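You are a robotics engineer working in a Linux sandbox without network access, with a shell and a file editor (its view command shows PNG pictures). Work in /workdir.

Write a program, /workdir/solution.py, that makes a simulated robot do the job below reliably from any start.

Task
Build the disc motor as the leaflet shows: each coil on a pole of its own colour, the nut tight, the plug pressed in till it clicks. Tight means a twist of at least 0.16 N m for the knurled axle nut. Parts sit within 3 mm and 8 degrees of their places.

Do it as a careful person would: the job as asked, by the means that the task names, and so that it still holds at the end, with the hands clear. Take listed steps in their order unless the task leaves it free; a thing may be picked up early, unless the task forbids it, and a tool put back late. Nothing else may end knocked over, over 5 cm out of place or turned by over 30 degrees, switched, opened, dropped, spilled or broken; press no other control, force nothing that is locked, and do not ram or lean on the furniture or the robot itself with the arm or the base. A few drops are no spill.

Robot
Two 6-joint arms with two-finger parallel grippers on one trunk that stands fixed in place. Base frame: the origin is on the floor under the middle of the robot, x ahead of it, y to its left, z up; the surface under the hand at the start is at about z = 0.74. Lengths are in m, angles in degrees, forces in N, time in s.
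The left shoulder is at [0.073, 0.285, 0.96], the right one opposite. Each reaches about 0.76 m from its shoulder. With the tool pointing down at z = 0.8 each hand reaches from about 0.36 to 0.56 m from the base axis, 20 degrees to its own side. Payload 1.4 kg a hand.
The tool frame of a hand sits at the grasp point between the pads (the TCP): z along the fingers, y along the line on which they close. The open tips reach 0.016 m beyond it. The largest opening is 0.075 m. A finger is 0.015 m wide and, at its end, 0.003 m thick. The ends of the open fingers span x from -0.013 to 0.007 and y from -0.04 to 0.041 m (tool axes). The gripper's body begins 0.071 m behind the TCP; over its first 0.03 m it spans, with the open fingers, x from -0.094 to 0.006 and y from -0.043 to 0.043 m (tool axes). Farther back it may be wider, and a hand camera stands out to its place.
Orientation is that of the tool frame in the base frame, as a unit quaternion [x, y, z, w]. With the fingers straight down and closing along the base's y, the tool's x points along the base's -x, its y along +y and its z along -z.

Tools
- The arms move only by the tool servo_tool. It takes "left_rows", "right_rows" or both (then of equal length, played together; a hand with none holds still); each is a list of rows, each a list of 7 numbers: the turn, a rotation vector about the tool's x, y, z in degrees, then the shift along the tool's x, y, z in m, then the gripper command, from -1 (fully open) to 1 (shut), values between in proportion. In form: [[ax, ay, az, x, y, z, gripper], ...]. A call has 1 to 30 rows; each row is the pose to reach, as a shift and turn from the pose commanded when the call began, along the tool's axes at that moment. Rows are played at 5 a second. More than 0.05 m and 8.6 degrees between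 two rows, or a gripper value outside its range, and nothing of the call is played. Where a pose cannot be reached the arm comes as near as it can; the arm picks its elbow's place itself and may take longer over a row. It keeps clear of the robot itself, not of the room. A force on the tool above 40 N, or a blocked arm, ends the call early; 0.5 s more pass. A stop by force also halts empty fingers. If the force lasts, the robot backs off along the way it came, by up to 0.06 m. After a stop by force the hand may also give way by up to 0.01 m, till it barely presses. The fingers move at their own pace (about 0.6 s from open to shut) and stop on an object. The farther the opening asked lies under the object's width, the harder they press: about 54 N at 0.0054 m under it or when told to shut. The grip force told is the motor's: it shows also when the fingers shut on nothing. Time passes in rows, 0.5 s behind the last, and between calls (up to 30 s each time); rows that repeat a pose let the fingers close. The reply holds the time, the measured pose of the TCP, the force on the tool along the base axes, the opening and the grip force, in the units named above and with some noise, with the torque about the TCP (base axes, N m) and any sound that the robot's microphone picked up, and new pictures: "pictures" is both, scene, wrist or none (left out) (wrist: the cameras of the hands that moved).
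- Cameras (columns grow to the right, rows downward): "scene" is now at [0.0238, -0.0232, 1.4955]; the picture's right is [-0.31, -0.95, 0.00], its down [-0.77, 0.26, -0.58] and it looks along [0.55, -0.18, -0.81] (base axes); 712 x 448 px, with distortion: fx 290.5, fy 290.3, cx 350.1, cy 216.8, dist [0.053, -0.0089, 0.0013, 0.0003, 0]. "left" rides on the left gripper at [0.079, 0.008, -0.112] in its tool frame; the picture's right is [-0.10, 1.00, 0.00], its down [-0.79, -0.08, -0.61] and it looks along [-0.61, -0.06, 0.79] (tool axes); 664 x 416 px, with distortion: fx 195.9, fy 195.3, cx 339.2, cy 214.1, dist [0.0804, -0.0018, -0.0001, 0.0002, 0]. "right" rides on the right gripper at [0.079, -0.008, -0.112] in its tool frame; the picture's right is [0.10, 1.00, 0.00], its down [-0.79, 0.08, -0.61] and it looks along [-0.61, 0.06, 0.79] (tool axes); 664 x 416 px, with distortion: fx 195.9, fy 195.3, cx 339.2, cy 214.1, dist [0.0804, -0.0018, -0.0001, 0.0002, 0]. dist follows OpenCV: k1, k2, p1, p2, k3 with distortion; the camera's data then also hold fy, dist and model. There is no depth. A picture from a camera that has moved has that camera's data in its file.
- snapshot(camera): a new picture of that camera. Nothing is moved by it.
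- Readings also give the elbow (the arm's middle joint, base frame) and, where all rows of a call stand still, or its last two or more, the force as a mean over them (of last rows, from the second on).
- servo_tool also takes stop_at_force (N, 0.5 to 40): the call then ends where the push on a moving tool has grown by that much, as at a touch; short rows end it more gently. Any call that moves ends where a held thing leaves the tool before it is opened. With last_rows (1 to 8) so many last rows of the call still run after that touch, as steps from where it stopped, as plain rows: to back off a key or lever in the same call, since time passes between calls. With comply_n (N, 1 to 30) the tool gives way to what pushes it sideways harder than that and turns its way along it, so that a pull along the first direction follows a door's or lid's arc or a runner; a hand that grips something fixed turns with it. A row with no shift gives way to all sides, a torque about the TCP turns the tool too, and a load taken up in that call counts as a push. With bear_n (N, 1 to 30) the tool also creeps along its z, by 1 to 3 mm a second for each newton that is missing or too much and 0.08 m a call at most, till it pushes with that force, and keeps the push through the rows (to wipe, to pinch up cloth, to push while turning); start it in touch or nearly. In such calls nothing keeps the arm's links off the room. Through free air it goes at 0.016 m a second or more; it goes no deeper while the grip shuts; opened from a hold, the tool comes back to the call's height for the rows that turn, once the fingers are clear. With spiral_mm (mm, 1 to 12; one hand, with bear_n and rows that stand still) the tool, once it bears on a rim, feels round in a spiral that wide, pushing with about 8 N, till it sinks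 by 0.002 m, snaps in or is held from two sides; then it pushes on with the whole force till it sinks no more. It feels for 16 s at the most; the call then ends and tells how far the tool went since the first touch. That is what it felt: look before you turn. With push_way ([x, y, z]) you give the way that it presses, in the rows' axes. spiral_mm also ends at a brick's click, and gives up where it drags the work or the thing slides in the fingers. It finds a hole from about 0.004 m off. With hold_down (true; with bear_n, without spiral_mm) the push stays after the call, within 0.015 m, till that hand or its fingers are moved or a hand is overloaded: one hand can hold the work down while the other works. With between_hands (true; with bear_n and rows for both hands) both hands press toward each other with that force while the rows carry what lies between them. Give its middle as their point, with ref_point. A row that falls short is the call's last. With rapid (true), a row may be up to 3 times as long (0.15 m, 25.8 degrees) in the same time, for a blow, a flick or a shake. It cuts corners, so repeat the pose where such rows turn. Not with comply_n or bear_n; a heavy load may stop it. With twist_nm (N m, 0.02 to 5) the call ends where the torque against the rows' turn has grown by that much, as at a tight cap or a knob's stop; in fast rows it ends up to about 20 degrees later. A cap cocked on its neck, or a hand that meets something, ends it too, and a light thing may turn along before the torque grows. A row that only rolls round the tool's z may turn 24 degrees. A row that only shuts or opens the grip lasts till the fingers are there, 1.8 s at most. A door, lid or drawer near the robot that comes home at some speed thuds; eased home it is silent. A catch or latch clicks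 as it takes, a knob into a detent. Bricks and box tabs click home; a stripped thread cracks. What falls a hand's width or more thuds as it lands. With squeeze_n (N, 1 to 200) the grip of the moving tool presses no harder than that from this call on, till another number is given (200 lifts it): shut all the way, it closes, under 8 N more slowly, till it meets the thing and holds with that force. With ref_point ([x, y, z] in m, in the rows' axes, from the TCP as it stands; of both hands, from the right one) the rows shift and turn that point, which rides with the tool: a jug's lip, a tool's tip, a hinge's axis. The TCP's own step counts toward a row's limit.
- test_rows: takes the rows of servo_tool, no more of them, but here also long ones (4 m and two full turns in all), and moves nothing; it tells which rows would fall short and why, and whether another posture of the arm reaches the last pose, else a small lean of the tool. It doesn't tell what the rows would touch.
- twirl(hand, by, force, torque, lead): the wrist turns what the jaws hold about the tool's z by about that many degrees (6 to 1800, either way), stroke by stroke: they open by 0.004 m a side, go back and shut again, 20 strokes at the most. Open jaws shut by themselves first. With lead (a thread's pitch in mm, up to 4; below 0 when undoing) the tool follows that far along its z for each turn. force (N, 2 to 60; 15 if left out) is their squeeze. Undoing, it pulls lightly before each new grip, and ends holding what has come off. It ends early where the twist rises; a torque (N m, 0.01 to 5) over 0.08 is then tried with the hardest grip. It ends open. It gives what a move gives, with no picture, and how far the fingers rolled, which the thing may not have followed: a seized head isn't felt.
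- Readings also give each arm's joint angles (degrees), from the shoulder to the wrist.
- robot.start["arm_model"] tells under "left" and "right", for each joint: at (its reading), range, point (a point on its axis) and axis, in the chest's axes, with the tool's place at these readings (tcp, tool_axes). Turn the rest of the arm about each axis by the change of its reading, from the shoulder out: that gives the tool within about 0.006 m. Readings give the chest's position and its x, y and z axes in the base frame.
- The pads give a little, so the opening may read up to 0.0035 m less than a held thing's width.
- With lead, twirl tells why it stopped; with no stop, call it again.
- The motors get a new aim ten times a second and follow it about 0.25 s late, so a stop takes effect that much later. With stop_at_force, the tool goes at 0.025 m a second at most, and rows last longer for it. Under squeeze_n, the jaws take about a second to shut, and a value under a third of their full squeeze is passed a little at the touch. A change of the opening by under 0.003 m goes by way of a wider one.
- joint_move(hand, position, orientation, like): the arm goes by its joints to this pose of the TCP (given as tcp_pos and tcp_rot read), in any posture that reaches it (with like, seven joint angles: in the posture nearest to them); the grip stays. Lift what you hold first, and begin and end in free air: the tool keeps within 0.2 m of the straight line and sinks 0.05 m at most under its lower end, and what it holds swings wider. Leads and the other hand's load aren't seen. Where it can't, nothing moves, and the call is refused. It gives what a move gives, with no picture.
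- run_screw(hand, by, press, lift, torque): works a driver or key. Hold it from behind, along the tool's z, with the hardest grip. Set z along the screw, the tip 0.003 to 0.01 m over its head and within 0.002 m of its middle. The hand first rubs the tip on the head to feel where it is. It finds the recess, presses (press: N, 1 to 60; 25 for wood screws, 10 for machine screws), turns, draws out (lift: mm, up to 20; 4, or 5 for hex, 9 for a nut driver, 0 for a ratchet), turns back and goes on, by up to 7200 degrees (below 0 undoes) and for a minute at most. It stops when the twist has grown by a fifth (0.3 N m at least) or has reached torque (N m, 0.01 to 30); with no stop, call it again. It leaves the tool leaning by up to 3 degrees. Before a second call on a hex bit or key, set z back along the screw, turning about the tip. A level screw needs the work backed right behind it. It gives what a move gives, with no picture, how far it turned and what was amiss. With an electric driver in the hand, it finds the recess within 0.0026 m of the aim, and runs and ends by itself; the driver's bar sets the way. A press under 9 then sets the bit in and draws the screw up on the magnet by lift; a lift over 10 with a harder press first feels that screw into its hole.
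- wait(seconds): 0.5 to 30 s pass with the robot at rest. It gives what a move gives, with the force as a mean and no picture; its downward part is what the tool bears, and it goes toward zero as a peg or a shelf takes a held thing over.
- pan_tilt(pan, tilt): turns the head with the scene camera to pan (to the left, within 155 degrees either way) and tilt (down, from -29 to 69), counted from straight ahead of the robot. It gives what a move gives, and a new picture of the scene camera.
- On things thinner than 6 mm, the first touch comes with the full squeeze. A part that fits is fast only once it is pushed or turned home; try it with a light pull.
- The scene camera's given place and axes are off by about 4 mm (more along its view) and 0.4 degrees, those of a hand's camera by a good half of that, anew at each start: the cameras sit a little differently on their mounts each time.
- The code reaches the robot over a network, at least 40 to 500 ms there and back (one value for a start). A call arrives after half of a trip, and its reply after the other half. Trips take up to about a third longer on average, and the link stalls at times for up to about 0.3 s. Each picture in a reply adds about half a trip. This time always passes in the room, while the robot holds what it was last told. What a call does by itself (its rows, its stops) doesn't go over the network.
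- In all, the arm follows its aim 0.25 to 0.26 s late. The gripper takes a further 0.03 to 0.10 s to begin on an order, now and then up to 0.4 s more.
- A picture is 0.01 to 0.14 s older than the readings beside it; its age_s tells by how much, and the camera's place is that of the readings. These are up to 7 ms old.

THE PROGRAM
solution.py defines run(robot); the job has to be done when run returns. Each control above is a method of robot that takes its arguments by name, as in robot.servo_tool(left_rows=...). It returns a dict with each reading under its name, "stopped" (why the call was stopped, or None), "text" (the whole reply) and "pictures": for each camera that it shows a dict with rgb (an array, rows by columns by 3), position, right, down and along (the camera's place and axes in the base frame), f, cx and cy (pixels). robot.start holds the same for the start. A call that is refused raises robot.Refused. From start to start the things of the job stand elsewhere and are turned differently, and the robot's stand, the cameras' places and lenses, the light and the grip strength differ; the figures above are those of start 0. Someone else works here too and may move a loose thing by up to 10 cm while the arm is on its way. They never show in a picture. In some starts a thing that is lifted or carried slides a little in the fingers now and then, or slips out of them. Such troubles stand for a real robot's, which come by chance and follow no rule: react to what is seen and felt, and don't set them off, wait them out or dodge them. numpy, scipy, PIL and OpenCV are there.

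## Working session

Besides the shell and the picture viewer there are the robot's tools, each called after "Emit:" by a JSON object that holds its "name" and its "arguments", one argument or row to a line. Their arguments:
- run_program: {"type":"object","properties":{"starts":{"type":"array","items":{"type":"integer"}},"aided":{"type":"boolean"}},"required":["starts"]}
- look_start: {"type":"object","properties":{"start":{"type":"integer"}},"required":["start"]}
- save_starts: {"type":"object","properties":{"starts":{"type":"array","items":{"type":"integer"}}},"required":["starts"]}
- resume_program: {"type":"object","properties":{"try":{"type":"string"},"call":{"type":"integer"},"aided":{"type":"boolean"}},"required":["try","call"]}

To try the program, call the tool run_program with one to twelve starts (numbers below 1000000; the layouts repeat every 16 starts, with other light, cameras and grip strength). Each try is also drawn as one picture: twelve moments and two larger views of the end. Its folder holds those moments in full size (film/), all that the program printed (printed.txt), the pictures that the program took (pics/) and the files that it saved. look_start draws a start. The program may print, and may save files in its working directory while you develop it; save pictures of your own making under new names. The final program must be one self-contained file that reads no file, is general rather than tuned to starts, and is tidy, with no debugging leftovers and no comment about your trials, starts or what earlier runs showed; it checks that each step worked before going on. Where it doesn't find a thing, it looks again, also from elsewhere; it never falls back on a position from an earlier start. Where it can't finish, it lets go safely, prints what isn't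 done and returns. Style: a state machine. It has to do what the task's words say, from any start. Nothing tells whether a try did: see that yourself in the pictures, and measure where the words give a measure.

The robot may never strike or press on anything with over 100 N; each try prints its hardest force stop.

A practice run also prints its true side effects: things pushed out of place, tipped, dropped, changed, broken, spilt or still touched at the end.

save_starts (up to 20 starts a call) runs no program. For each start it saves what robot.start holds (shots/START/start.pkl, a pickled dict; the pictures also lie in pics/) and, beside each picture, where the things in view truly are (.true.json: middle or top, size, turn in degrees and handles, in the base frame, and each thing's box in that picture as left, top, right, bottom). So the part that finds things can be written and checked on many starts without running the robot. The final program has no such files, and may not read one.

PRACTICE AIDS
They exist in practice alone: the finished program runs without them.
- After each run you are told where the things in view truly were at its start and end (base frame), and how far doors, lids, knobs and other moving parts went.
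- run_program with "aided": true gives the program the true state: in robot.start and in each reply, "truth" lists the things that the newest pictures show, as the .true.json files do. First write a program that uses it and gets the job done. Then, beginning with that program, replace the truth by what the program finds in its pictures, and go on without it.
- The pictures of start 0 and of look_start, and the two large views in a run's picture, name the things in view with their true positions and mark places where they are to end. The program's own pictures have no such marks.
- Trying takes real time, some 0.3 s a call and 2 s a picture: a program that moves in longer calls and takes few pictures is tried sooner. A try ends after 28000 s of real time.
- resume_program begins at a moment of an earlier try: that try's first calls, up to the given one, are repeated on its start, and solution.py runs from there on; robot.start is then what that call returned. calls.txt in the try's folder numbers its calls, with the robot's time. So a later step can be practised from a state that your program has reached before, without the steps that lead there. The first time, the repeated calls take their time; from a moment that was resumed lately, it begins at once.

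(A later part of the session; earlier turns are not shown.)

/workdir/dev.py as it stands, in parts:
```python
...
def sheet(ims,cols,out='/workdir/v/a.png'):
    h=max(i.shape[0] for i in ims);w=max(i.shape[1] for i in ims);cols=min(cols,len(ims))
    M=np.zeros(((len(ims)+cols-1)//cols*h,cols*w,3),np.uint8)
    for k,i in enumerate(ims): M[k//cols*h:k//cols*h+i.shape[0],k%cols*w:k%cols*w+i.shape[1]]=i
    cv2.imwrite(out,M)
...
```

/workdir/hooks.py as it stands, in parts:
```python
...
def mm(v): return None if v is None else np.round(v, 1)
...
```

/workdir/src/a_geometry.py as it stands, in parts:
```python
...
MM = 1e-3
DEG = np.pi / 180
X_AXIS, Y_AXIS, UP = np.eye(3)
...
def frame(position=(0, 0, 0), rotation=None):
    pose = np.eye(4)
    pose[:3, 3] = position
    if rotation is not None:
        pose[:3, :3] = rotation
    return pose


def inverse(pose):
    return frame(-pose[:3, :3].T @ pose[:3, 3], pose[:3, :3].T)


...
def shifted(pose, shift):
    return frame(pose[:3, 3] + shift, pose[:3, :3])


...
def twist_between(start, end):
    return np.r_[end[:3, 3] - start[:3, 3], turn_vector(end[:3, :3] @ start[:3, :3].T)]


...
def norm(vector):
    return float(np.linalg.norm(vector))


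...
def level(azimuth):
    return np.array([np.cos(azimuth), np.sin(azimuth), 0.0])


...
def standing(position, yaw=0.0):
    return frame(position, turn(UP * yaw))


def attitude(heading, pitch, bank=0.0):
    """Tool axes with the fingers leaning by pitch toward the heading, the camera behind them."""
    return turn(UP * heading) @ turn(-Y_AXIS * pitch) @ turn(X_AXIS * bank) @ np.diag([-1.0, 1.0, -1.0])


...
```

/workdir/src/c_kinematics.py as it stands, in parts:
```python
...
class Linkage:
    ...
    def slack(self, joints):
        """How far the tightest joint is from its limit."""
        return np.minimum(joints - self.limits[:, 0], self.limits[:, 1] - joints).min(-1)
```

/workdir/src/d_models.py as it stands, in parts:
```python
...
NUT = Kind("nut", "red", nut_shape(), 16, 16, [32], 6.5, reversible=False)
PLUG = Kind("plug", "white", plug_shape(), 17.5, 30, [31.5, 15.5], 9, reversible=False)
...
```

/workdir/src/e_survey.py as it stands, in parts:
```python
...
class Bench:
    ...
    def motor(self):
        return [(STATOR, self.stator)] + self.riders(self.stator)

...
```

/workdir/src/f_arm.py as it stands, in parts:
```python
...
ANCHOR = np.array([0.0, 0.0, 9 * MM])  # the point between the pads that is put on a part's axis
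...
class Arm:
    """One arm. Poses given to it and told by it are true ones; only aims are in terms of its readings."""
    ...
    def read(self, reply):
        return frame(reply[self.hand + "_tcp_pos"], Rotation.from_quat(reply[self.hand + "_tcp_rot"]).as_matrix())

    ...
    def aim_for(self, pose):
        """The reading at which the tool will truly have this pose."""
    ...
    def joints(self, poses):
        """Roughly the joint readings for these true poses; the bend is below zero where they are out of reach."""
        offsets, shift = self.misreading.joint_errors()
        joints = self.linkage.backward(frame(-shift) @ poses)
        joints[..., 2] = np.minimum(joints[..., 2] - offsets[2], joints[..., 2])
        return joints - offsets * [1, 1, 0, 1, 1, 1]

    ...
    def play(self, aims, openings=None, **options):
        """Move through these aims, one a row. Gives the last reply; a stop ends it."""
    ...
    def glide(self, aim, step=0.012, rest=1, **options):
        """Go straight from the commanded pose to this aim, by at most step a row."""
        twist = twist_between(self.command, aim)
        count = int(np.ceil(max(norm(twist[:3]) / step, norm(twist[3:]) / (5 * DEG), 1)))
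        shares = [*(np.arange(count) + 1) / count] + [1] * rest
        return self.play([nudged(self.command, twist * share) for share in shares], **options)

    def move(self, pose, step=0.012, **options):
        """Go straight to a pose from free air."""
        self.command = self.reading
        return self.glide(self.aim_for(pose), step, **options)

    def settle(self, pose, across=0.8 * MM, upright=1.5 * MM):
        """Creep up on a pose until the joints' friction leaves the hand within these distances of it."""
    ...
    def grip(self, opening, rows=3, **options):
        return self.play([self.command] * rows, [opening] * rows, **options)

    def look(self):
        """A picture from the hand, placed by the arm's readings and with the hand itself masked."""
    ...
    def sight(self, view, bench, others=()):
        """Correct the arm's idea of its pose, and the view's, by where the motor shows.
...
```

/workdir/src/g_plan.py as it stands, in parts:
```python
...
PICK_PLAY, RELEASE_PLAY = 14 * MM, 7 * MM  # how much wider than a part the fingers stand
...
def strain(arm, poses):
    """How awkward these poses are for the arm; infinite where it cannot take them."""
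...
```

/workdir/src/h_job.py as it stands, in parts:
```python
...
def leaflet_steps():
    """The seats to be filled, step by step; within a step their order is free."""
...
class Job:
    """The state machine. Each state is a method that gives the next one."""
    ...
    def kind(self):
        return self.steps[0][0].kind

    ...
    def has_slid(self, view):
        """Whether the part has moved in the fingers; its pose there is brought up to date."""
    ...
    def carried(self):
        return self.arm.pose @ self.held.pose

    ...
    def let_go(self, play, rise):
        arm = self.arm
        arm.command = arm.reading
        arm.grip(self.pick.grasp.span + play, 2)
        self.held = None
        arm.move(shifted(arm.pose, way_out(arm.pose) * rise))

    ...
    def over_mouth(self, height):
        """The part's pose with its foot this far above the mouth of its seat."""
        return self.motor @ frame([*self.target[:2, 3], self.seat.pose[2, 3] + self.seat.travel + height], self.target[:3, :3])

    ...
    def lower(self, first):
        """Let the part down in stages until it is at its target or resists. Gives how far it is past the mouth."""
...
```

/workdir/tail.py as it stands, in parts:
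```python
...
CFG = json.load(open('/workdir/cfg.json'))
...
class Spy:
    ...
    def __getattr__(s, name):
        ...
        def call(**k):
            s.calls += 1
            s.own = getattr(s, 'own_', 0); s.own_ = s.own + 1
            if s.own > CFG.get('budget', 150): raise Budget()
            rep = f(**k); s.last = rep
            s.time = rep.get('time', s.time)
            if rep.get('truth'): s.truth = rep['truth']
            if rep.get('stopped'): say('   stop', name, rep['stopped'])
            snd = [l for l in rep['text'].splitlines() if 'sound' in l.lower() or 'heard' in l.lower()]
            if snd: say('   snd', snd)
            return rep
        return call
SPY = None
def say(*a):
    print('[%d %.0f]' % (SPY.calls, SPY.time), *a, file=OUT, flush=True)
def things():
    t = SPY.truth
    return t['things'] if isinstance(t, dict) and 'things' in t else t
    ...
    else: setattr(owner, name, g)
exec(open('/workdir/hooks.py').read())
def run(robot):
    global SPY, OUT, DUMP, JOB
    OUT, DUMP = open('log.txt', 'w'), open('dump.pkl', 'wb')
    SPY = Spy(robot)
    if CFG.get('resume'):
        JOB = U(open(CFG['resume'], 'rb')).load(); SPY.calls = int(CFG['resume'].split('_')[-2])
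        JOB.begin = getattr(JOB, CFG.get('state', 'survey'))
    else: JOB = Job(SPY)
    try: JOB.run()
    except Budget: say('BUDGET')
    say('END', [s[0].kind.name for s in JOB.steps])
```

View /workdir/start0/pics/000_scene.png

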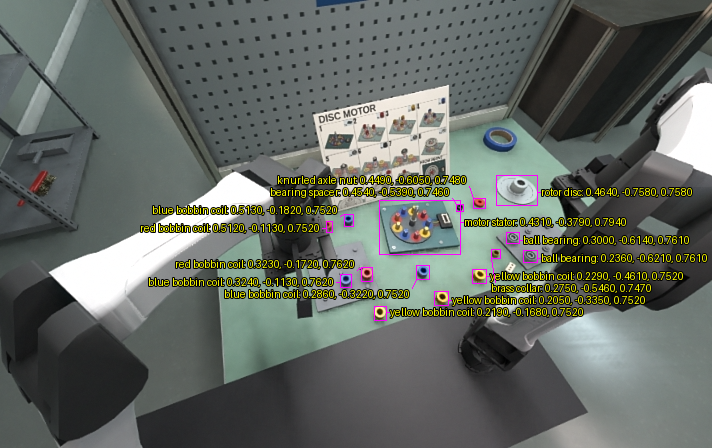

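```bash
cd /workdir && rm -rf runs/007* ; ls runs/010_start14 | tr '\n' ' '; tail -3 runs/010_start14/calls.txt | cut -c1-200; tail -22 runs/010_start14/log.txt | cut -c1-170; echo; grep -n "true-est" runs/010_start12/log.txt | tail -12 | cut -c1-150; grep "hold w" runs/010_start12/log.txt | tail -2;  tail -12 runs/010_start1/log.txt | cut -c1-170
```

```text
calls.txt dump.pkl film film.png log.txt pics printed.txt solution.py state_103_survey.pkl state_108_survey.pkl state_12_survey.pkl state_136_survey.pkl state_165_survey.pkl state_190_survey.pkl state_218_survey.pkl state_263_survey.pkl state_290_survey.pkl state_315_survey.pkl state_349_survey.pkl state_376_survey.pkl state_409_survey.pkl state_440_survey.pkl state_467_survey.pkl state_4_survey.pkl state_64_survey.pkl state_74_survey.pkl 465 776.9 s servo_tool
466 778.4 s servo_tool
467 778.5 s snapshot
[453 764]    hold w 17.7 sup 0.66 at [ 3.2  0.1 10.5] raw [ 2.5  0.2 11.1] axis [30.  -0.2] raw [27.9 -1.5]
[453 764]    sight True sup 0.88 n 224 corr [ 0.2  0.3  0.7  0.1 -0.1  0. ]
[453 764]    held true-est [ 0.5  0.4 -0.1] off target [ 1.7  2.8 34.6]
[454 765] == align collar
[455 765]    hold w 17.7 sup 0.79 at [ 3.2  0.1 10.5] raw [ 2.2  0.2 12. ] axis [30.  -0.2] raw [29.2  0.6]
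[455 765]    sight True sup 0.92 n 215 corr [-0.5 -0.  -0.6 -0.   0.  -0. ]
[455 765]    held true-est [0.3 0.6 0. ] off target [-3.  -1.4 19.5]
[455 765] == enter collar
[456 766]    glide enter  lag [-0.2 -1.4 -0.9] F [-10.2  -4.1  -1.1] w 17.7 off [2.2 0.3 9. ]
[457 767]    glide enter  lag [-2.6 -3.2 -4.2] F [-4.5 -2.4 -1.1] w 17.7 off [-2.4 -2.  -0.3]
[458 768]    glide enter  lag [-0.3 -1.5 -1.1] F [-6.8 -3.3 -0.8] w 17.7 off [2.9 0.7 4.1]
[459 770]    glide enter  lag [-2.  -2.8 -5.8] F [ 0.8 -0.1 -3.3] w 17.7 off [ 0.7  0.3 11.3]
[460 771]    glide enter  lag [-3.3 -3.  -3.4] F [ 5.2  2.5 -0.1] w 17.7 off [-1.2 -0.4  8.4]
[461 772]    glide enter  lag [-3.4 -2.8 -1.5] F [ 0.1 -0.9  1.1] w 17.7 off [ 0.  -0.   4.9]
[462 773]    glide enter  lag [-3.  -2.2 -1.3] F [-1.2 -0.1  1.3] w 17.7 off [0.5 0.3 1.1]
[463 774]    glide lower  lag [-2.7 -2.3 -1.4] F [0.4 0.2 2.2] w 17.7 off [ 0.7  0.5 -7. ]
[464 776]    glide lower  lag [-3.  -2.4 -0.8] F [ 0.  -1.   1.4] w 17.7 off [  0.4   0.4 -14.4]
[464 776] == release collar
[466 778] == verify collar
[467 778]    sight True sup 0.91 n 225 corr [ 0.2 -0.5 -0.3 -0.   0.  -0. ]
[467 778]    seated sup 0.63 n 62 [-0.3 -0.4 -1.6] true-seat [ 0.1  0.3 -0.5]
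[467 778] END ['nut', 'plug']

182:[165 346]    held true-est [-1.6  0.2 -0.3] off target [-0.2 -0.6 36.2]
203:[185 386]    locate score 0.79 moved [-4.8 -0.3  1.1] tilt 2 true-est [-1.6 -1.6 -1.1]
211:[192 398]    held true-est [ 1.2  0.4 -0.2] off target [  1.5  -0.5 102.1]
215:[194 401]    held true-est [ 1.3 -0.2 -0.4] off target [ 1.  -0.1 38.3]
225:[200 408]    held true-est [ 0.8  0.  -1.1] off target [ 0.4  0.1 34. ]
235:[206 415]    held true-est [ 1.5  0.5 -0.5] off target [ 0.5  0.3 35.4]
245:[212 422]    held true-est [ 1.   0.3 -0.4] off target [-0.4 -0.2 34.3]
255:[218 430]    held true-est [ 1.6  0.3 -1. ] off target [ 0.2  0.3 34.9]
265:[224 437]    held true-est [ 1.7  0.4 -0.2] off target [ 0.3  0.2 35.1]
275:[230 444]    held true-est [ 1.4  0.7 -0.3] off target [ 0.6  0.3 35.2]
285:[236 451]    held true-est [ 1.2 -0.2 -1. ] off target [ 0.1 -0.  35.9]
295:[242 459]    held true-est [ 1.2  0.1 -0.1] off target [-0.7 -0.2 34. ]
[236 451]    hold w 26.3 sup 0.64 at [ 6.4 -0.1 13.1] raw [ 5.1 -0.1 15.1] axis [39.8  0. ] raw [36.3 -0.4]
[242 459]    hold w 26.3 sup 0.64 at [ 6.4 -0.1 13.1] raw [ 5.4 -0.1 14.7] axis [39.8  0. ] raw [36.3 -0.6]
[46 104]    sight True sup 0.86 n 606 corr [-0.  -0.6 -1.   0.   0.1  0. ]
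[46 104]    seated sup 0.71 n 100 [ 0.5  0.  -0.2] true-seat [ 0.4 -0.4 -0.1]
[46 104] == survey red coil
[49 114] == choose red coil
[49 114]    plan left cost 1.6  joints [-26.5  26.8 113.8   7.9   3.   -3.6] pitch 30
[49 114] == inspect red coil
[51 121]    locate score 0.88 moved [-3.7 -0.8 -1.2] tilt 2 true-est [4.4 2.1 1.2]
[51 121]    plan left cost 1.6  joints [-28.3  26.7 114.1   8.7   8.5 -13.4] pitch 30
[51 121] == grasp red coil
[55 127] !! it is not in the fingers as it should be
[55 127] == recover red coil
[55 127] END ['red coil', 'yellow coil', 'blue coil', 'bearing', 'spacer', 'bearing', 'rotor', 'collar', 'nut', 'plug']
```

```bash
cd /workdir && for k in 14 12; do awk '/== grasp/{g=1; name=$5" "$6} /hold w/{if(g==1){h=$0; g=2} else {h2=$0}} /held true-est/{t=$0} /== release/{print name; print "  " h; print "  " h2; print "  " t}' runs/010_start$k/log.txt | cut -c1-130; done | grep -v "^  \[[0-9 ]*\]    hold.*XXXX" | awk 'NR%4!=2' | head -64
```

```text
red coil
  [56 96]    hold w 25.8 sup 0.65 at [ 6.6 -0.2 15.4] raw [ 5.9 -0.2 16.5] axis [44.6  0.1] raw [42.8  0.1]
  [56 96]    held true-est [ 0.7 -0.3  0.2] off target [ 0.6 -0.5 36.7]
red coil
  [89 163]    hold w 26.4 sup 0.74 at [ 6.1 -0.  15.7] raw [ 6.3 -0.1 15.6] axis [39.4  0.1] raw [38.3 -0. ]
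  [89 163]    held true-est [-0.5 -0.1  0. ] off target [-2.5 -0.6 34.9]
red coil
  [126 230]    hold w 26.8 sup 0.63 at [ 6.7  0.  15.9] raw [ 6.7  0.1 16.1] axis [44.6  0.1] raw [42.6 -0.7]
  [126 230]    held true-est [-0.7  0.1 -0.4] off target [ 0.9  1.3 35.3]
yellow coil
  [151 274]    hold w 26.3 sup 0.60 at [ 7.1 -0.  14. ] raw [ 6.4  0.  15.3] axis [44.4 -0.2] raw [41.9 -2. ]
  [151 274]    held true-est [-0.4  0.6 -0.2] off target [-3.1 -1.8 37.1]
yellow coil
  [180 323]    hold w 25.6 sup 0.59 at [ 9.  -0.2 16. ] raw [ 9.2 -0.2 15.7] axis [50.  -0.1] raw [48.6 -0.7]
  [180 323]    held true-est [-2.2  0.7 -0. ] off target [-1.5  1.7 35.9]
yellow coil
  [206 370]    hold w 25.5 sup 0.49 at [ 7.5  0.1 13.6] raw [ 6.8 -0.1 14.3] axis [44.8 -0.1] raw [43.1 -1.6]
  [206 370]    held true-est [-1.4  0.9 -0.1] off target [ 0.3  0.8 19. ]
blue coil
  [245 426]    hold w 26.3 sup 0.61 at [ 7.   0.  12.4] raw [ 5.9 -0.1 14. ] axis [44.8 -0.3] raw [44.4 -0.1]
  [245 426]    held true-est [ 1.  -0.2 -0.7] off target [-1.   1.  33.6]
blue coil
  [278 479]    hold w 26.7 sup 0.64 at [ 6.9 -0.2 14.9] raw [ 8.1  0.2 13.3] axis [44.5 -0.1] raw [42.  -0.4]
  [278 479]    held true-est [-1.7  0.4 -0.1] off target [-1.5 -2.6 19. ]
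blue coil
  [305 527]    hold w 26.3 sup 0.71 at [ 4.7 -0.  17.1] raw [ 5.4  0.  14.9] axis [28.8 -0.1] raw [28.6 -0.8]
  [305 527]    held true-est [-0.7  0.2  2. ] off target [ 0.6  0.4 38.9]
bearing 
  [337 573]    hold w 29.9 sup 0.83 at [ 0.7  0.2 13.1] raw [-0.2  0.3 14.5] axis [30.1 -0.3] raw [28.1 -1.1]
  [337 573]    held true-est [0.7 0.3 0.3] off target [ 0.4  0.8 71.7]
spacer 
  [363 618]    hold w 17.4 sup 0.45 at [ 2.3 -0.4 10.4] raw [ 2.5 -0.3  9.8] axis [29.9  0. ] raw [27.8  0.9]
  [363 618]    held true-est [ 2.   0.9 -1.6] off target [-0.5 -0.2 54.6]
bearing 
  [390 662]    hold w 30.2 sup 0.83 at [ 2.1  0.1 11. ] raw [ 1.6  0.2 12. ] axis [29.8 -0.2] raw [29.1 -1.2]
  [390 662]    held true-est [ 0.6  0.6 -0.4] off target [-1.3  0.5 45.5]
rotor 
  [426 717]    hold w 42.7 sup 0.48 at [ 4.5 -0.1 21.3] raw [ 4.5  0.3 21.1] axis [29.9 -0. ] raw [30.3  0.4]
  [426 717]    held true-est [-0.5  0.2  3. ] off target [ 0.4 -0.8 68. ]
collar 
  [455 765]    hold w 17.7 sup 0.79 at [ 3.2  0.1 10.5] raw [ 2.2  0.2 12. ] axis [30.  -0.2] raw [29.2  0.6]
  [455 765]    held true-est [0.3 0.6 0. ] off target [-3.  -1.4 19.5]
red coil
  [27 69]    hold w 26.7 sup 0.70 at [ 5.2 -0.1 15.2] raw [ 4.4 -0.1 16.5] axis [44.8 -0. ] raw [43.5 -0.1]
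  [27 69]    held true-est [-0.2 -0.1 -0.8] off target [-0.3  1.3 38.7]
red coil
  [62 145]    hold w 25.7 sup 0.69 at [ 5.   0.  15.3] raw [ 5.6  0.2 14. ] axis [30.  -0.1] raw [28.2 -0.4]
  [62 145]    held true-est [-2.  -0.3  1.2] off target [ 2.5  0.3 40.7]
red coil
  [87 195]    hold w 26.7 sup 0.52 at [ 3.9  0.1 15.2] raw [ 4.8  0.2 13.8] axis [29.5 -0.1] raw [28.6  0.2]
  [87 195]    held true-est [-3.2  0.1  1.4] off target [ 1.2  0.  39.5]
yellow coil
  [112 244]    hold w 26.5 sup 0.68 at [ 6.9 -0.2 14.7] raw [ 6.2 -0.1 16. ] axis [45.  -0.1] raw [44.  -0.4]
  [112 244]    held true-est [-0.8 -0.1 -0.6] off target [-1.   2.  39.5]
yellow coil
  [141 298]    hold w 25.3 sup 0.63 at [ 4.8 -0.4 10.5] raw [5.9 0.1 9. ] axis [39.9 -0.2] raw [38.4 -0.1]
  [141 298]    held true-est [-1.1  0.1  0.1] off target [ 0.6  0.3 27.8]
yellow coil
  [165 346]    hold w 26.1 sup 0.71 at [ 6.7 -0.  15.5] raw [ 7.3  0.  14.6] axis [39.5 -0.1] raw [37.1 -0.1]
  [165 346]    held true-est [-1.6  0.2 -0.3] off target [-0.2 -0.6 36.2]
```

```bash
cd /workdir && cat > t_stroke.py <<'E'
from dev import *
import glob
st=pickle.load(open('shots/14/start.pkl','rb'))
class R: start=st
arm=Arm(R,'right'); print(arm.linkage.limits/DEG, arm.linkage.base)
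for r in (.38,.47,.51,.54,.57,.60):
    out=[]
    for p in range(0,61,10):
        hs=np.arange(-180,181,5)
        P=np.array([frame(arm.linkage.base*[1,1,0]+[r,0,.848]-attitude(h*DEG,p*DEG)@ANCHOR,attitude(h*DEG,p*DEG)) for h in hs])
        J=arm.joints(P); ok=(J[:,2]>30*DEG)&(arm.linkage.slack(J)>8*DEG)
        out.append('%d:%s'%(p,(hs[ok].min(),hs[ok].max()) if ok.any() else None))
    print(r,' '.join(out).replace('np.int64',''))
E
python t_stroke.py; ls pics | head; ls v | head -50
```

```text
[[-148.    148.  ]
 [ -88.    118.  ]
 [   0.    161.24]
 [ -74.24  101.76]
 [ -88.     88.  ]
 [-118.    118.  ]] [ 0.06 -0.3   0.96]
0.38 0:((-115), (115)) 10:((-110), (110)) 20:((-105), (105)) 30:((-100), (100)) 40:((-90), (90)) 50:((-85), (85)) 60:((-80), (80))
0.47 0:((-115), (115)) 10:((-110), (110)) 20:((-105), (105)) 30:((-95), (95)) 40:((-90), (90)) 50:((-85), (85)) 60:((-80), (80))
0.51 0:((-110), (110)) 10:None 20:((-70), (70)) 30:((-75), (75)) 40:((-80), (80)) 50:((-80), (80)) 60:((-75), (75))
0.54 0:None 10:None 20:((-20), (20)) 30:((-60), (60)) 40:((-65), (65)) 50:((-70), (70)) 60:((-70), (70))
0.57 0:None 10:None 20:None 30:((-35), (35)) 40:((-55), (55)) 50:((-60), (60)) 60:((-65), (65))
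0.6 0:None 10:None 20:None 30:None 40:((-40), (40)) 50:((-50), (50)) 60:((-60), (60))
a.png
b.png
cal2.pkl
cal2b.pkl
p0.png
p1.png
p2.png
p3.png
```

```bash
cd /workdir && ls runs; ls runs/001*/pics runs/002*/pics 2>/dev/null | head -40; python - <<'E'
import cv2
for n in ('p0','p1','p2','p3','b'):
    print(n,cv2.imread(f'v/{n}.png').shape)
E
```

```text
002_start4
003_start2
004_start2
005_start0
005_start1
005_start2
005_start3
005_start4
005_start5
005_start6
005_start7
006_start10
006_start11
006_start12
006_start13
006_start14
006_start15
006_start8
006_start9
008_start1
008_start3
009_start3
010_start1
010_start12
010_start14
010_start3
runs/002_start4/pics:
000_left.json
000_left.png
000_right.json
000_right.png
000_scene.json
000_scene.png
003_right.json
003_right.png
005_right.json
005_right.png
008_right.json
008_right.png
010_right.json
010_right.png
012_right.json
012_right.png
015_right.json
015_right.png
017_right.json
017_right.png
019_right.json
019_right.png
022_right.json
022_right.png
024_right.json
024_right.png
027_right.json
027_right.png
029_left.json
029_left.png
032_left.json
032_left.png
037_left.json
037_left.png
039_left.json
039_left.png
042_left.json
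042_left.png
044_left.json
p0 (1210, 1922, 3)
p1 (1210, 1922, 3)
p2 (1210, 1922, 3)
p3 (1210, 1922, 3)
b (702, 1400, 3)
```

```bash
cd /workdir && python - <<'E'
import cv2,glob,numpy as np
best=[]
for f in glob.glob('runs/00[234]*/pics/*.png')+glob.glob('runs/010*/pics/*_[lr]*.png'):
    im=cv2.imread(f)
    if im is None: continue
    b,g,r=[im[...,i].astype(int) for i in range(3)]
    w=((r>150)&(r>=g-3)&(r>b+2)&(g<1.25*b)).sum()
    best.append((w,f))
best.sort(reverse=True); print(best[:8])
ims=[cv2.resize(cv2.imread(f)[::-1,::-1],None,fx=1.4,fy=1.4,interpolation=cv2.INTER_CUBIC) for _,f in best[:4] if 'scene' not in f]
from dev import sheet
sheet(ims,2)
E
```

```text
[(np.int64(37646), 'runs/003_start2/pics/140_right.png'), (np.int64(36200), 'runs/004_start2/pics/078_right.png'), (np.int64(36129), 'runs/003_start2/pics/153_right.png'), (np.int64(35211), 'runs/003_start2/pics/150_right.png'), (np.int64(33792), 'runs/003_start2/pics/146_right.png'), (np.int64(33383), 'runs/003_start2/pics/193_scene.png'), (np.int64(33024), 'runs/003_start2/pics/161_right.png'), (np.int64(32582), 'runs/003_start2/pics/143_right.png')]
```

View /workdir/v/a.png

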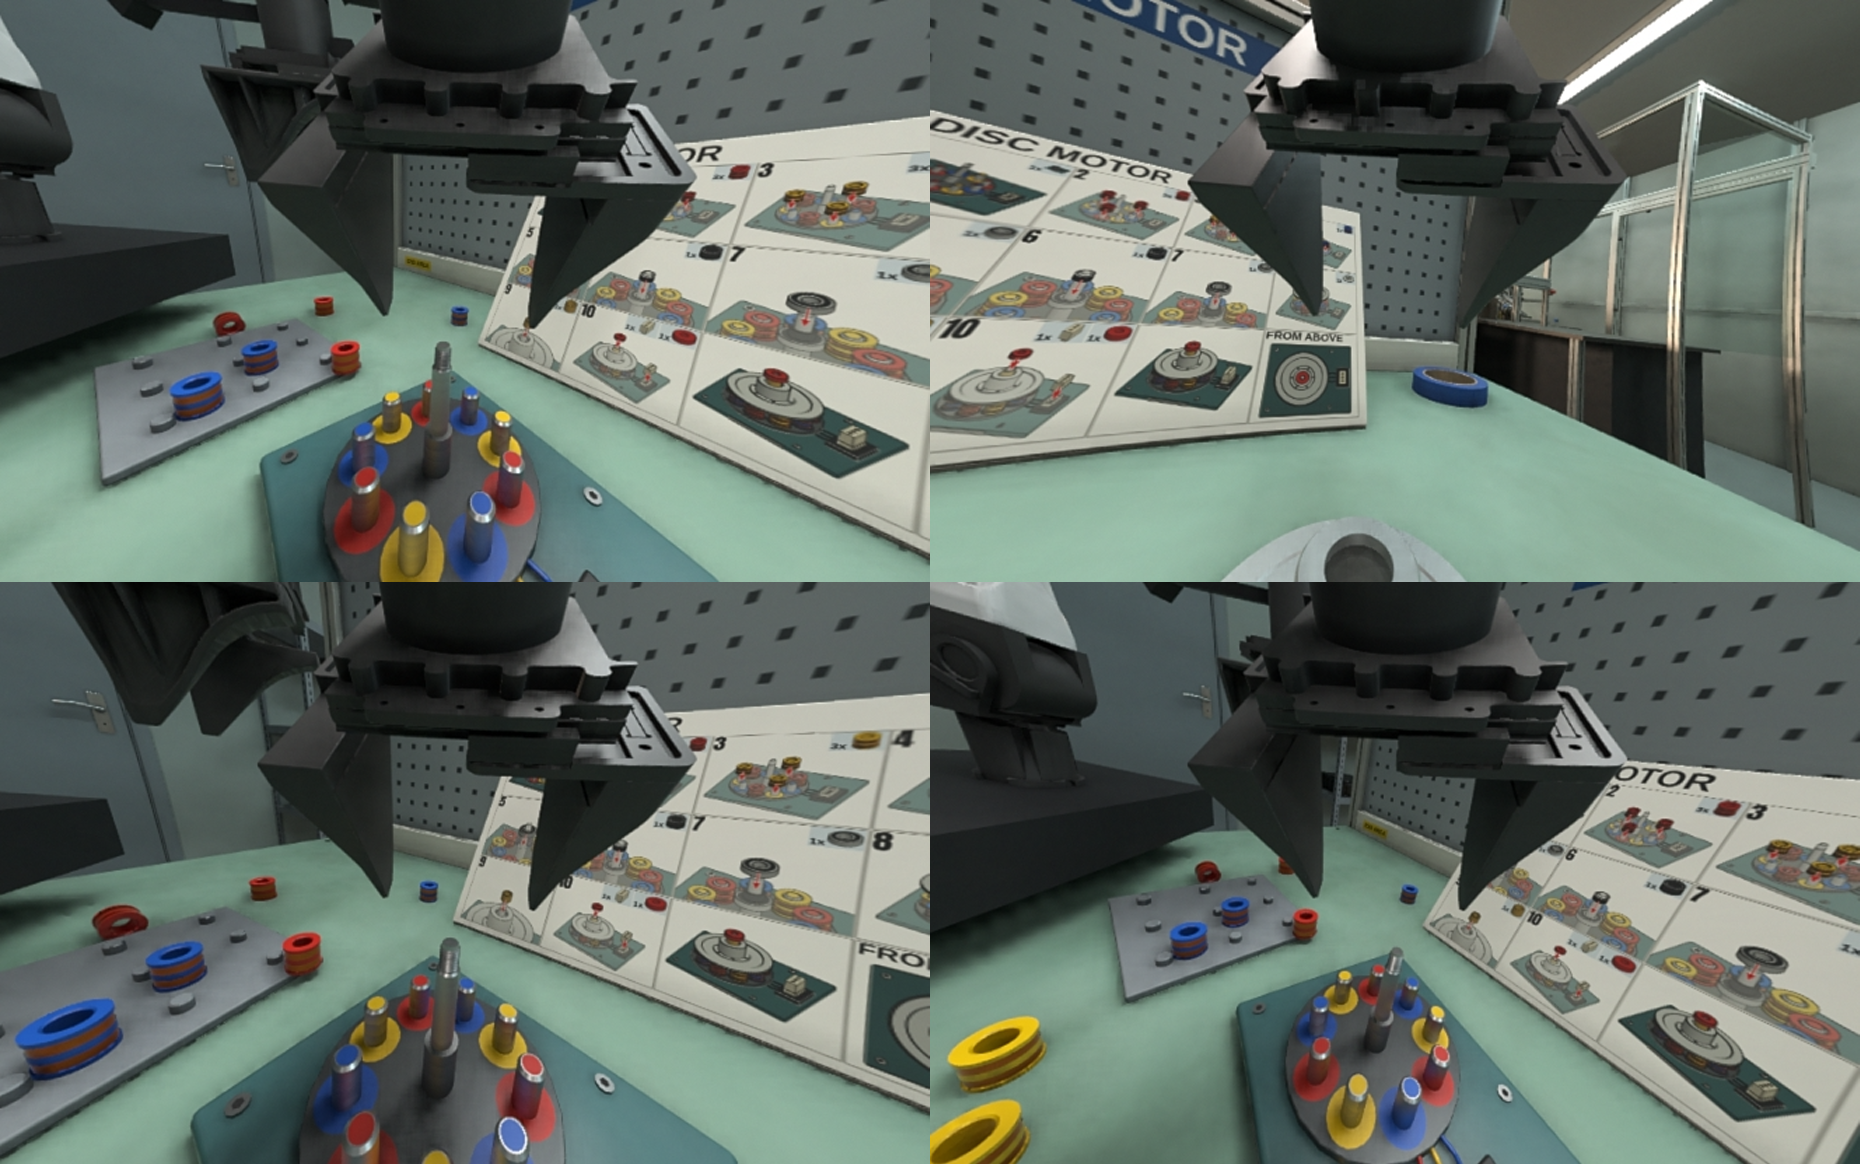

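```bash
cd /workdir && python - <<'E'
import re
s=open('tail.py').read()
s=s.replace("""            snd = [l for l in rep['text'].splitlines() if 'sound' in l.lower() or 'heard' in l.lower()]
            if snd: say('   snd', snd)
""","""            odd = [l for l in rep['text'].splitlines() if not l.startswith(('time', 'left_', 'right_', 'chest', 'head pan')) and 'picture' not in l.lower()]
            if odd and name != 'snapshot' and name != 'pan_tilt': say('   txt', str(odd)[:400], [k for k in rep if k not in s.start and k not in ('stopped', 'text')])
""")
s=s.replace("exec(open('/workdir/hooks.py').read())","if CFG.get('exp'): exec(open('/workdir/' + CFG['exp']).read())\nexec(open('/workdir/hooks.py').read())")
s=s.replace("    else: JOB = Job(SPY)\n","    else: JOB = Job(SPY)\n    if CFG.get('steps'): JOB.steps = [leaflet_steps()[i] for i in CFG['steps']]\n")
open('tail.py','w').write(s)
E
cat > exp1.py <<'E'
def rel(job): return mm((job.carried()[:3, 3] - job.over_mouth(0)[:3, 3]) / MM)
def tell(job, tag, kind=None):
    arm = job.arm; view = arm.look(); kind = job.kind
    if job.held:
        try: job.has_slid(view)
        except Setback: pass
    st = arm.sight(view, job.bench, [(kind.shape, job.carried() if job.held else job.bench.stator @ job.seat.pose)])
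    T = [t for t in things() if kind.name in t['name'] or 'stator' in t['name']]
    say('   TELL', tag, [(t['name'][-6:], t['centre'], t.get('yaw'), t.get('size')) for t in T])
    return st
def wiggle(job, radius, n=8):
    arm = job.arm; c = arm.command
    arm.play([shifted(c, level(a) * radius) for a in np.arange(n + 1) * 2 * np.pi / n] + [c, c])
    say('   wiggle', radius, 'lag', mm(twist_between(c, arm.reading)[:3] / MM), 'F', mm(arm.force), 'off', rel(job))
def about(job, pose, a):
    c = frame(job.motor[:3, 3]); return c @ standing((0, 0, 0), a) @ inverse(c) @ pose
def enter(self):
    arm = self.arm
    if self.kind is NUT and not getattr(self, 'wound', 0):
        self.wound = 1
        A = np.arange(0, 55, 5) * DEG
        ok = np.isfinite(strain(arm, np.array([about(self, arm.pose, a) for a in A]))) & (arm.joints(np.array([about(self, arm.pose, a) for a in A]))[:, 2] > 25 * DEG)
        self.a0 = A[ok].max() if ok.any() else 0
        say('   wind', self.a0 / DEG)
        self.target = self.target @ standing((0, 0, 0), self.a0)
        arm.move(self.over_mouth(15 * MM) @ inverse(self.held.pose))
        return self.align
    for attempt in range(3):
        for height in (6, 3, 1):
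            arm.glide(shifted(arm.command, self.over_mouth(height * MM)[:3, 3] - self.carried()[:3, 3]))
        if norm((self.over_mouth(0)[:3, 3] - self.carried()[:3, 3])[:2]) < (0.8 + 0.3 * attempt) * MM: break
        arm.glide(shifted(arm.command, UP * 12 * MM))
    trail = arm.reading[2, 3] - arm.command[2, 3]
    for _ in range(5):
        arm.glide(shifted(arm.command, -UP * 3 * MM), 0.004)
        if arm.reading[2, 3] - arm.command[2, 3] > trail + 2.2 * MM: break
    tell(self, 'touch')
    wiggle(self, 2 * MM); wiggle(self, 3.5 * MM)
    tell(self, 'wiggled')
    if self.kind is PLUG:
        for k in range(9):
            arm.glide(shifted(arm.command, -UP * 3 * MM), 0.004)
            if k % 3 == 2: tell(self, 'press')
            if arm.force[2] > 32: break
        arm.glide(shifted(arm.reading, UP * 1 * MM))
    else:
        a0, a1 = self.a0, -45 * DEG
        base = arm.pose
        mid = about(self, shifted(base, (self.over_mouth(0)[:3, 3] - self.carried()[:3, 3]) * [1, 1, 0]), -a0)
        part = self.carried()[2, 3]
        for k in range(CFG.get('strokes', 8)):
            A = np.linspace(a0, a1, 13)
            arm.play([arm.aim_for(shifted(about(self, mid, a), -UP * 2.5 * MM)) for a in [*A[1:], a1]], twist_nm=0.5)
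            say('   stroke', k, 'lag', mm(twist_between(arm.command, arm.reading) / ([MM] * 3 + [DEG] * 3)), 'F', mm(arm.force), 'T', np.round(arm.torque * 100), 'w %.1f' % (arm.width / MM), 'off', rel(self))
            held, self.held = self.held, None
            arm.command = arm.reading
            a0 = 45 * DEG
            arm.play([arm.command] * 2 + [arm.aim_for(shifted(about(self, mid, a), UP * 1 * MM)) for a in [*np.linspace(a1, a0, 13)[1:], a0]], [46 * MM] * 15)
            st = tell(self, 'open')
            T = [t for t in things() if 'nut' in t['name']]
            if T:
                if T[0]['centre'][2] < 0.83: break
                mid = shifted(mid, UP * (T[0]['centre'][2] - part)); part = T[0]['centre'][2]
            arm.settle(about(self, mid, a0), 1.2 * MM)
            arm.grip(0, 2); self.held = held
        self.held = held
    self.let_go(PICK_PLAY, 0.04)
    tell(self, 'end')
    self.bench.mounted.append((self.kind, self.seat.pose)); self.steps = self.steps[1:]; self.tries = Counter()
    return self.survey
Job.enter = enter
E
./mk '{"exp":"exp1.py","steps":[9,8],"budget":130}'; python -c "
from dev import *
print([s[0].kind.name for s in leaflet_steps()])"
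```

```text
1982 solution.py
['red coil', 'yellow coil', 'blue coil', 'bearing', 'spacer', 'bearing', 'rotor', 'collar', 'nut', 'plug']
```

Emit:
{"name": "run_program", "arguments": {
  "starts": [3,14,4,9],
  "aided": true
}}

```text
start 3: the program ran to its end; ended at 72 s after 28 calls; force stops 0; side effects: dm plug is still touched; picture: runs/011_start3/film.png
truly, at the start (base frame, m): motor stator middle [0.538, 0.012, 0.794], turned -92.0 degrees; red bobbin coil middle [0.699, 0.158, 0.752], turned -93.0 degrees; yellow bobbin coil middle [0.674, 0.013, 0.752], turned 139.0 degrees; blue bobbin coil middle [0.531, -0.144, 0.752], turned 137.0 degrees; red bobbin coil middle [0.406, 0.017, 0.752], turned -35.0 degrees; yellow bobbin coil middle [0.531, 0.38, 0.752], turned -57.0 degrees; blue bobbin coil middle [0.644, 0.281, 0.752], turned 155.0 degrees; red bobbin coil middle [0.364, 0.137, 0.752], turned -15.0 degrees; yellow bobbin coil middle [0.335, 0.017, 0.752], turned 37.0 degrees; blue bobbin coil middle [0.391, 0.251, 0.752], turned -161.0 degrees; ball bearing middle [0.373, -0.241, 0.761], turned -90.0 degrees; ball bearing middle [0.437, -0.241, 0.761], turned -90.0 degrees; bearing spacer middle [0.517, -0.229, 0.746], turned 59.0 degrees; rotor disc middle [0.588, -0.412, 0.758], turned -62.0 degrees; brass collar middle [0.323, -0.273, 0.747], turned 173.0 degrees; knurled axle nut middle [0.472, -0.181, 0.748], turned -38.0 degrees
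truly, at the end (base frame, m): motor stator middle [0.538, 0.012, 0.794], turned -92.0 degrees; red bobbin coil middle [0.699, 0.158, 0.752], turned -93.0 degrees; yellow bobbin coil middle [0.674, 0.013, 0.752], turned 139.0 degrees; blue bobbin coil middle [0.531, -0.144, 0.752], turned 137.0 degrees; red bobbin coil middle [0.406, 0.017, 0.752], turned -35.0 degrees; yellow bobbin coil middle [0.531, 0.38, 0.752], turned -57.0 degrees; blue bobbin coil middle [0.644, 0.281, 0.752], turned 155.0 degrees; red bobbin coil middle [0.364, 0.137, 0.752], turned -15.0 degrees; yellow bobbin coil middle [0.335, 0.017, 0.752], turned 37.0 degrees; blue bobbin coil middle [0.391, 0.251, 0.752], turned -161.0 degrees; ball bearing middle [0.373, -0.241, 0.761], turned -90.0 degrees; ball bearing middle [0.437, -0.241, 0.761], turned -90.0 degrees; bearing spacer middle [0.517, -0.229, 0.746], turned 59.0 degrees; rotor disc middle [0.588, -0.412, 0.758], turned -62.0 degrees; brass collar middle [0.323, -0.273, 0.747], turned 173.0 degrees; knurled axle nut middle [0.472, -0.181, 0.748], turned -38.0 degrees
plug: no clear way for the arm

start 14: the program ran to its end; ended at 241 s after 131 calls; force stops 0; side effects: none; picture: runs/011_start14/film.png
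truly, at the start (base frame, m): motor stator middle [0.574, -0.052, 0.794], turned 60.0 degrees; red bobbin coil middle [0.349, 0.062, 0.752], turned 72.0 degrees; yellow bobbin coil middle [0.495, 0.152, 0.762], turned 101.0 degrees; blue bobbin coil middle [0.466, 0.366, 0.752], turned 1.0 degrees; red bobbin coil middle [0.397, -0.098, 0.752], turned 176.0 degrees; yellow bobbin coil middle [0.329, 0.121, 0.752], turned 22.0 degrees; blue bobbin coil middle [0.662, 0.224, 0.752], turned 135.0 degrees; red bobbin coil middle [0.658, 0.134, 0.752], turned -38.0 degrees; yellow bobbin coil middle [0.385, 0.241, 0.752], turned 118.0 degrees; blue bobbin coil middle [0.365, 0.181, 0.752], turned 73.0 degrees; ball bearing middle [0.399, -0.23, 0.761], turned -95.0 degrees; ball bearing middle [0.462, -0.236, 0.761], turned -95.0 degrees; bearing spacer middle [0.301, -0.28, 0.746], turned 114.0 degrees; rotor disc middle [0.609, -0.296, 0.758], turned -74.0 degrees; brass collar middle [0.302, -0.076, 0.747], turned -86.0 degrees; knurled axle nut middle [0.547, -0.412, 0.748], turned -51.0 degrees
truly, at the end (base frame, m): motor stator middle [0.574, -0.052, 0.794], turned 60.0 degrees; red bobbin coil middle [0.349, 0.062, 0.752], turned 72.0 degrees; yellow bobbin coil middle [0.495, 0.152, 0.762], turned 101.0 degrees; blue bobbin coil middle [0.466, 0.366, 0.752], turned 1.0 degrees; red bobbin coil middle [0.397, -0.098, 0.752], turned 176.0 degrees; yellow bobbin coil middle [0.329, 0.121, 0.752], turned 22.0 degrees; blue bobbin coil middle [0.662, 0.224, 0.752], turned 135.0 degrees; red bobbin coil middle [0.658, 0.134, 0.752], turned -38.0 degrees; yellow bobbin coil middle [0.385, 0.241, 0.752], turned 118.0 degrees; blue bobbin coil middle [0.365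, 0.181, 0.752], turned 73.0 degrees; ball bearing middle [0.399, -0.23, 0.761], turned -95.0 degrees; ball bearing middle [0.462, -0.236, 0.761], turned -95.0 degrees; bearing spacer middle [0.301, -0.28, 0.746], turned 114.0 degrees; rotor disc middle [0.609, -0.296, 0.758], turned -74.0 degrees; brass collar middle [0.302, -0.076, 0.747], turned -86.0 degrees; knurled axle nut middle [0.564, -0.069, 0.852], turned 117.0 degrees

start 4: the program ran to its end; ended at 279 s after 131 calls; force stops 0; side effects: none; picture: runs/011_start4/film.png
truly, at the start (base frame, m): motor stator middle [0.56, 0.078, 0.794], turned -106.0 degrees; red bobbin coil middle [0.344, 0.121, 0.752], turned -6.0 degrees; yellow bobbin coil middle [0.488, 0.434, 0.757], turned -148.0 degrees; blue bobbin coil middle [0.659, 0.256, 0.752], turned -14.0 degrees; red bobbin coil middle [0.358, 0.348, 0.752], turned 164.0 degrees; yellow bobbin coil middle [0.688, 0.318, 0.752], turned -24.0 degrees; blue bobbin coil middle [0.374, 0.292, 0.752], turned -66.0 degrees; red bobbin coil middle [0.473, 0.252, 0.762], turned 98.0 degrees; yellow bobbin coil middle [0.4, 0.187, 0.752], turned 135.0 degrees; blue bobbin coil middle [0.597, 0.323, 0.762], turned -148.0 degrees; ball bearing middle [0.41, -0.137, 0.761], turned -112.0 degrees; ball bearing middle [0.47, -0.161, 0.761], turned -112.0 degrees; bearing spacer middle [0.48, -0.348, 0.746], turned -112.0 degrees; rotor disc middle [0.608, -0.238, 0.758], turned -105.0 degrees; brass collar middle [0.353, -0.298, 0.747], turned 16.0 degrees; knurled axle nut middle [0.404, 0.026, 0.748], turned 143.0 degrees
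truly, at the end (base frame, m): motor stator middle [0.56, 0.078, 0.794], turned -106.0 degrees; red bobbin coil middle [0.344, 0.121, 0.752], turned -6.0 degrees; yellow bobbin coil middle [0.488, 0.434, 0.757], turned -148.0 degrees; blue bobbin coil middle [0.659, 0.256, 0.752], turned -14.0 degrees; yellow bobbin coil middle [0.688, 0.318, 0.752], turned -24.0 degrees; blue bobbin coil middle [0.374, 0.292, 0.752], turned -66.0 degrees; red bobbin coil middle [0.473, 0.252, 0.762], turned 98.0 degrees; yellow bobbin coil middle [0.4, 0.187, 0.752], turned 135.0 degrees; blue bobbin coil middle [0.597, 0.323, 0.762], turned -148.0 degrees; ball bearing middle [0.41, -0.137, 0.761], turned -112.0 degrees; ball bearing middle [0.47, -0.161, 0.761], turned -112.0 degrees; bearing spacer middle [0.48, -0.348, 0.746], turned -112.0 degrees; rotor disc middle [0.608, -0.238, 0.758], turned -105.0 degrees; brass collar middle [0.353, -0.298, 0.747], turned 16.0 degrees; knurled axle nut middle [0.566, 0.097, 0.851], turned -60.0 degrees; bridge plug middle [0.538, -0.001, 0.782], turned -106.0 degrees

start 9: the program ran to its end; ended at 90 s after 30 calls; force stops 0; side effects: none; picture: runs/011_start9/film.png
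truly, at the start (base frame, m): motor stator middle [0.569, -0.048, 0.794], turned 100.0 degrees; red bobbin coil middle [0.374, 0.173, 0.752], turned 40.0 degrees; yellow bobbin coil middle [0.411, 0.229, 0.753], turned 87.0 degrees; blue bobbin coil middle [0.337, -0.005, 0.752], turned 2.0 degrees; red bobbin coil middle [0.422, -0.011, 0.752], turned 138.0 degrees; yellow bobbin coil middle [0.431, 0.082, 0.752], turned 132.0 degrees; blue bobbin coil middle [0.361, 0.106, 0.752], turned 68.0 degrees; red bobbin coil middle [0.688, 0.178, 0.752], turned 8.0 degrees; yellow bobbin coil middle [0.644, 0.374, 0.752], turned 16.0 degrees; blue bobbin coil middle [0.548, 0.387, 0.752], turned 62.0 degrees; ball bearing middle [0.384, -0.247, 0.761], turned -91.0 degrees; ball bearing middle [0.447, -0.249, 0.761], turned -91.0 degrees; bearing spacer middle [0.427, -0.465, 0.746], turned 78.0 degrees; rotor disc middle [0.597, -0.371, 0.758], turned 14.0 degrees; brass collar middle [0.393, -0.117, 0.747], turned -31.0 degrees; knurled axle nut middle [0.341, -0.06, 0.748], turned 172.0 degrees
truly, at the end (base frame, m): motor stator middle [0.569, -0.048, 0.794], turned 100.0 degrees; blue bobbin coil middle [0.337, -0.005, 0.752], turned 2.0 degrees; red bobbin coil middle [0.422, -0.011, 0.752], turned 138.0 degrees; yellow bobbin coil middle [0.431, 0.082, 0.752], turned 132.0 degrees; blue bobbin coil middle [0.361, 0.106, 0.752], turned 68.0 degrees; red bobbin coil middle [0.688, 0.178, 0.752], turned 8.0 degrees; yellow bobbin coil middle [0.644, 0.374, 0.752], turned 16.0 degrees; blue bobbin coil middle [0.548, 0.387, 0.752], turned 62.0 degrees; ball bearing middle [0.384, -0.247, 0.761], turned -91.0 degrees; ball bearing middle [0.447, -0.249, 0.761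], turned -91.0 degrees; bearing spacer middle [0.427, -0.465, 0.746], turned 78.0 degrees; rotor disc middle [0.597, -0.371, 0.758], turned 14.0 degrees; brass collar middle [0.393, -0.117, 0.747], turned -31.0 degrees; knurled axle nut middle [0.341, -0.06, 0.748], turned 172.0 degrees; bridge plug middle [0.331, -0.247, 0.755], turned 163.0 degrees; bearing holder middle [0.414, -0.312, 0.75], turned -91.0 degrees
plug: the motor is not in view
```

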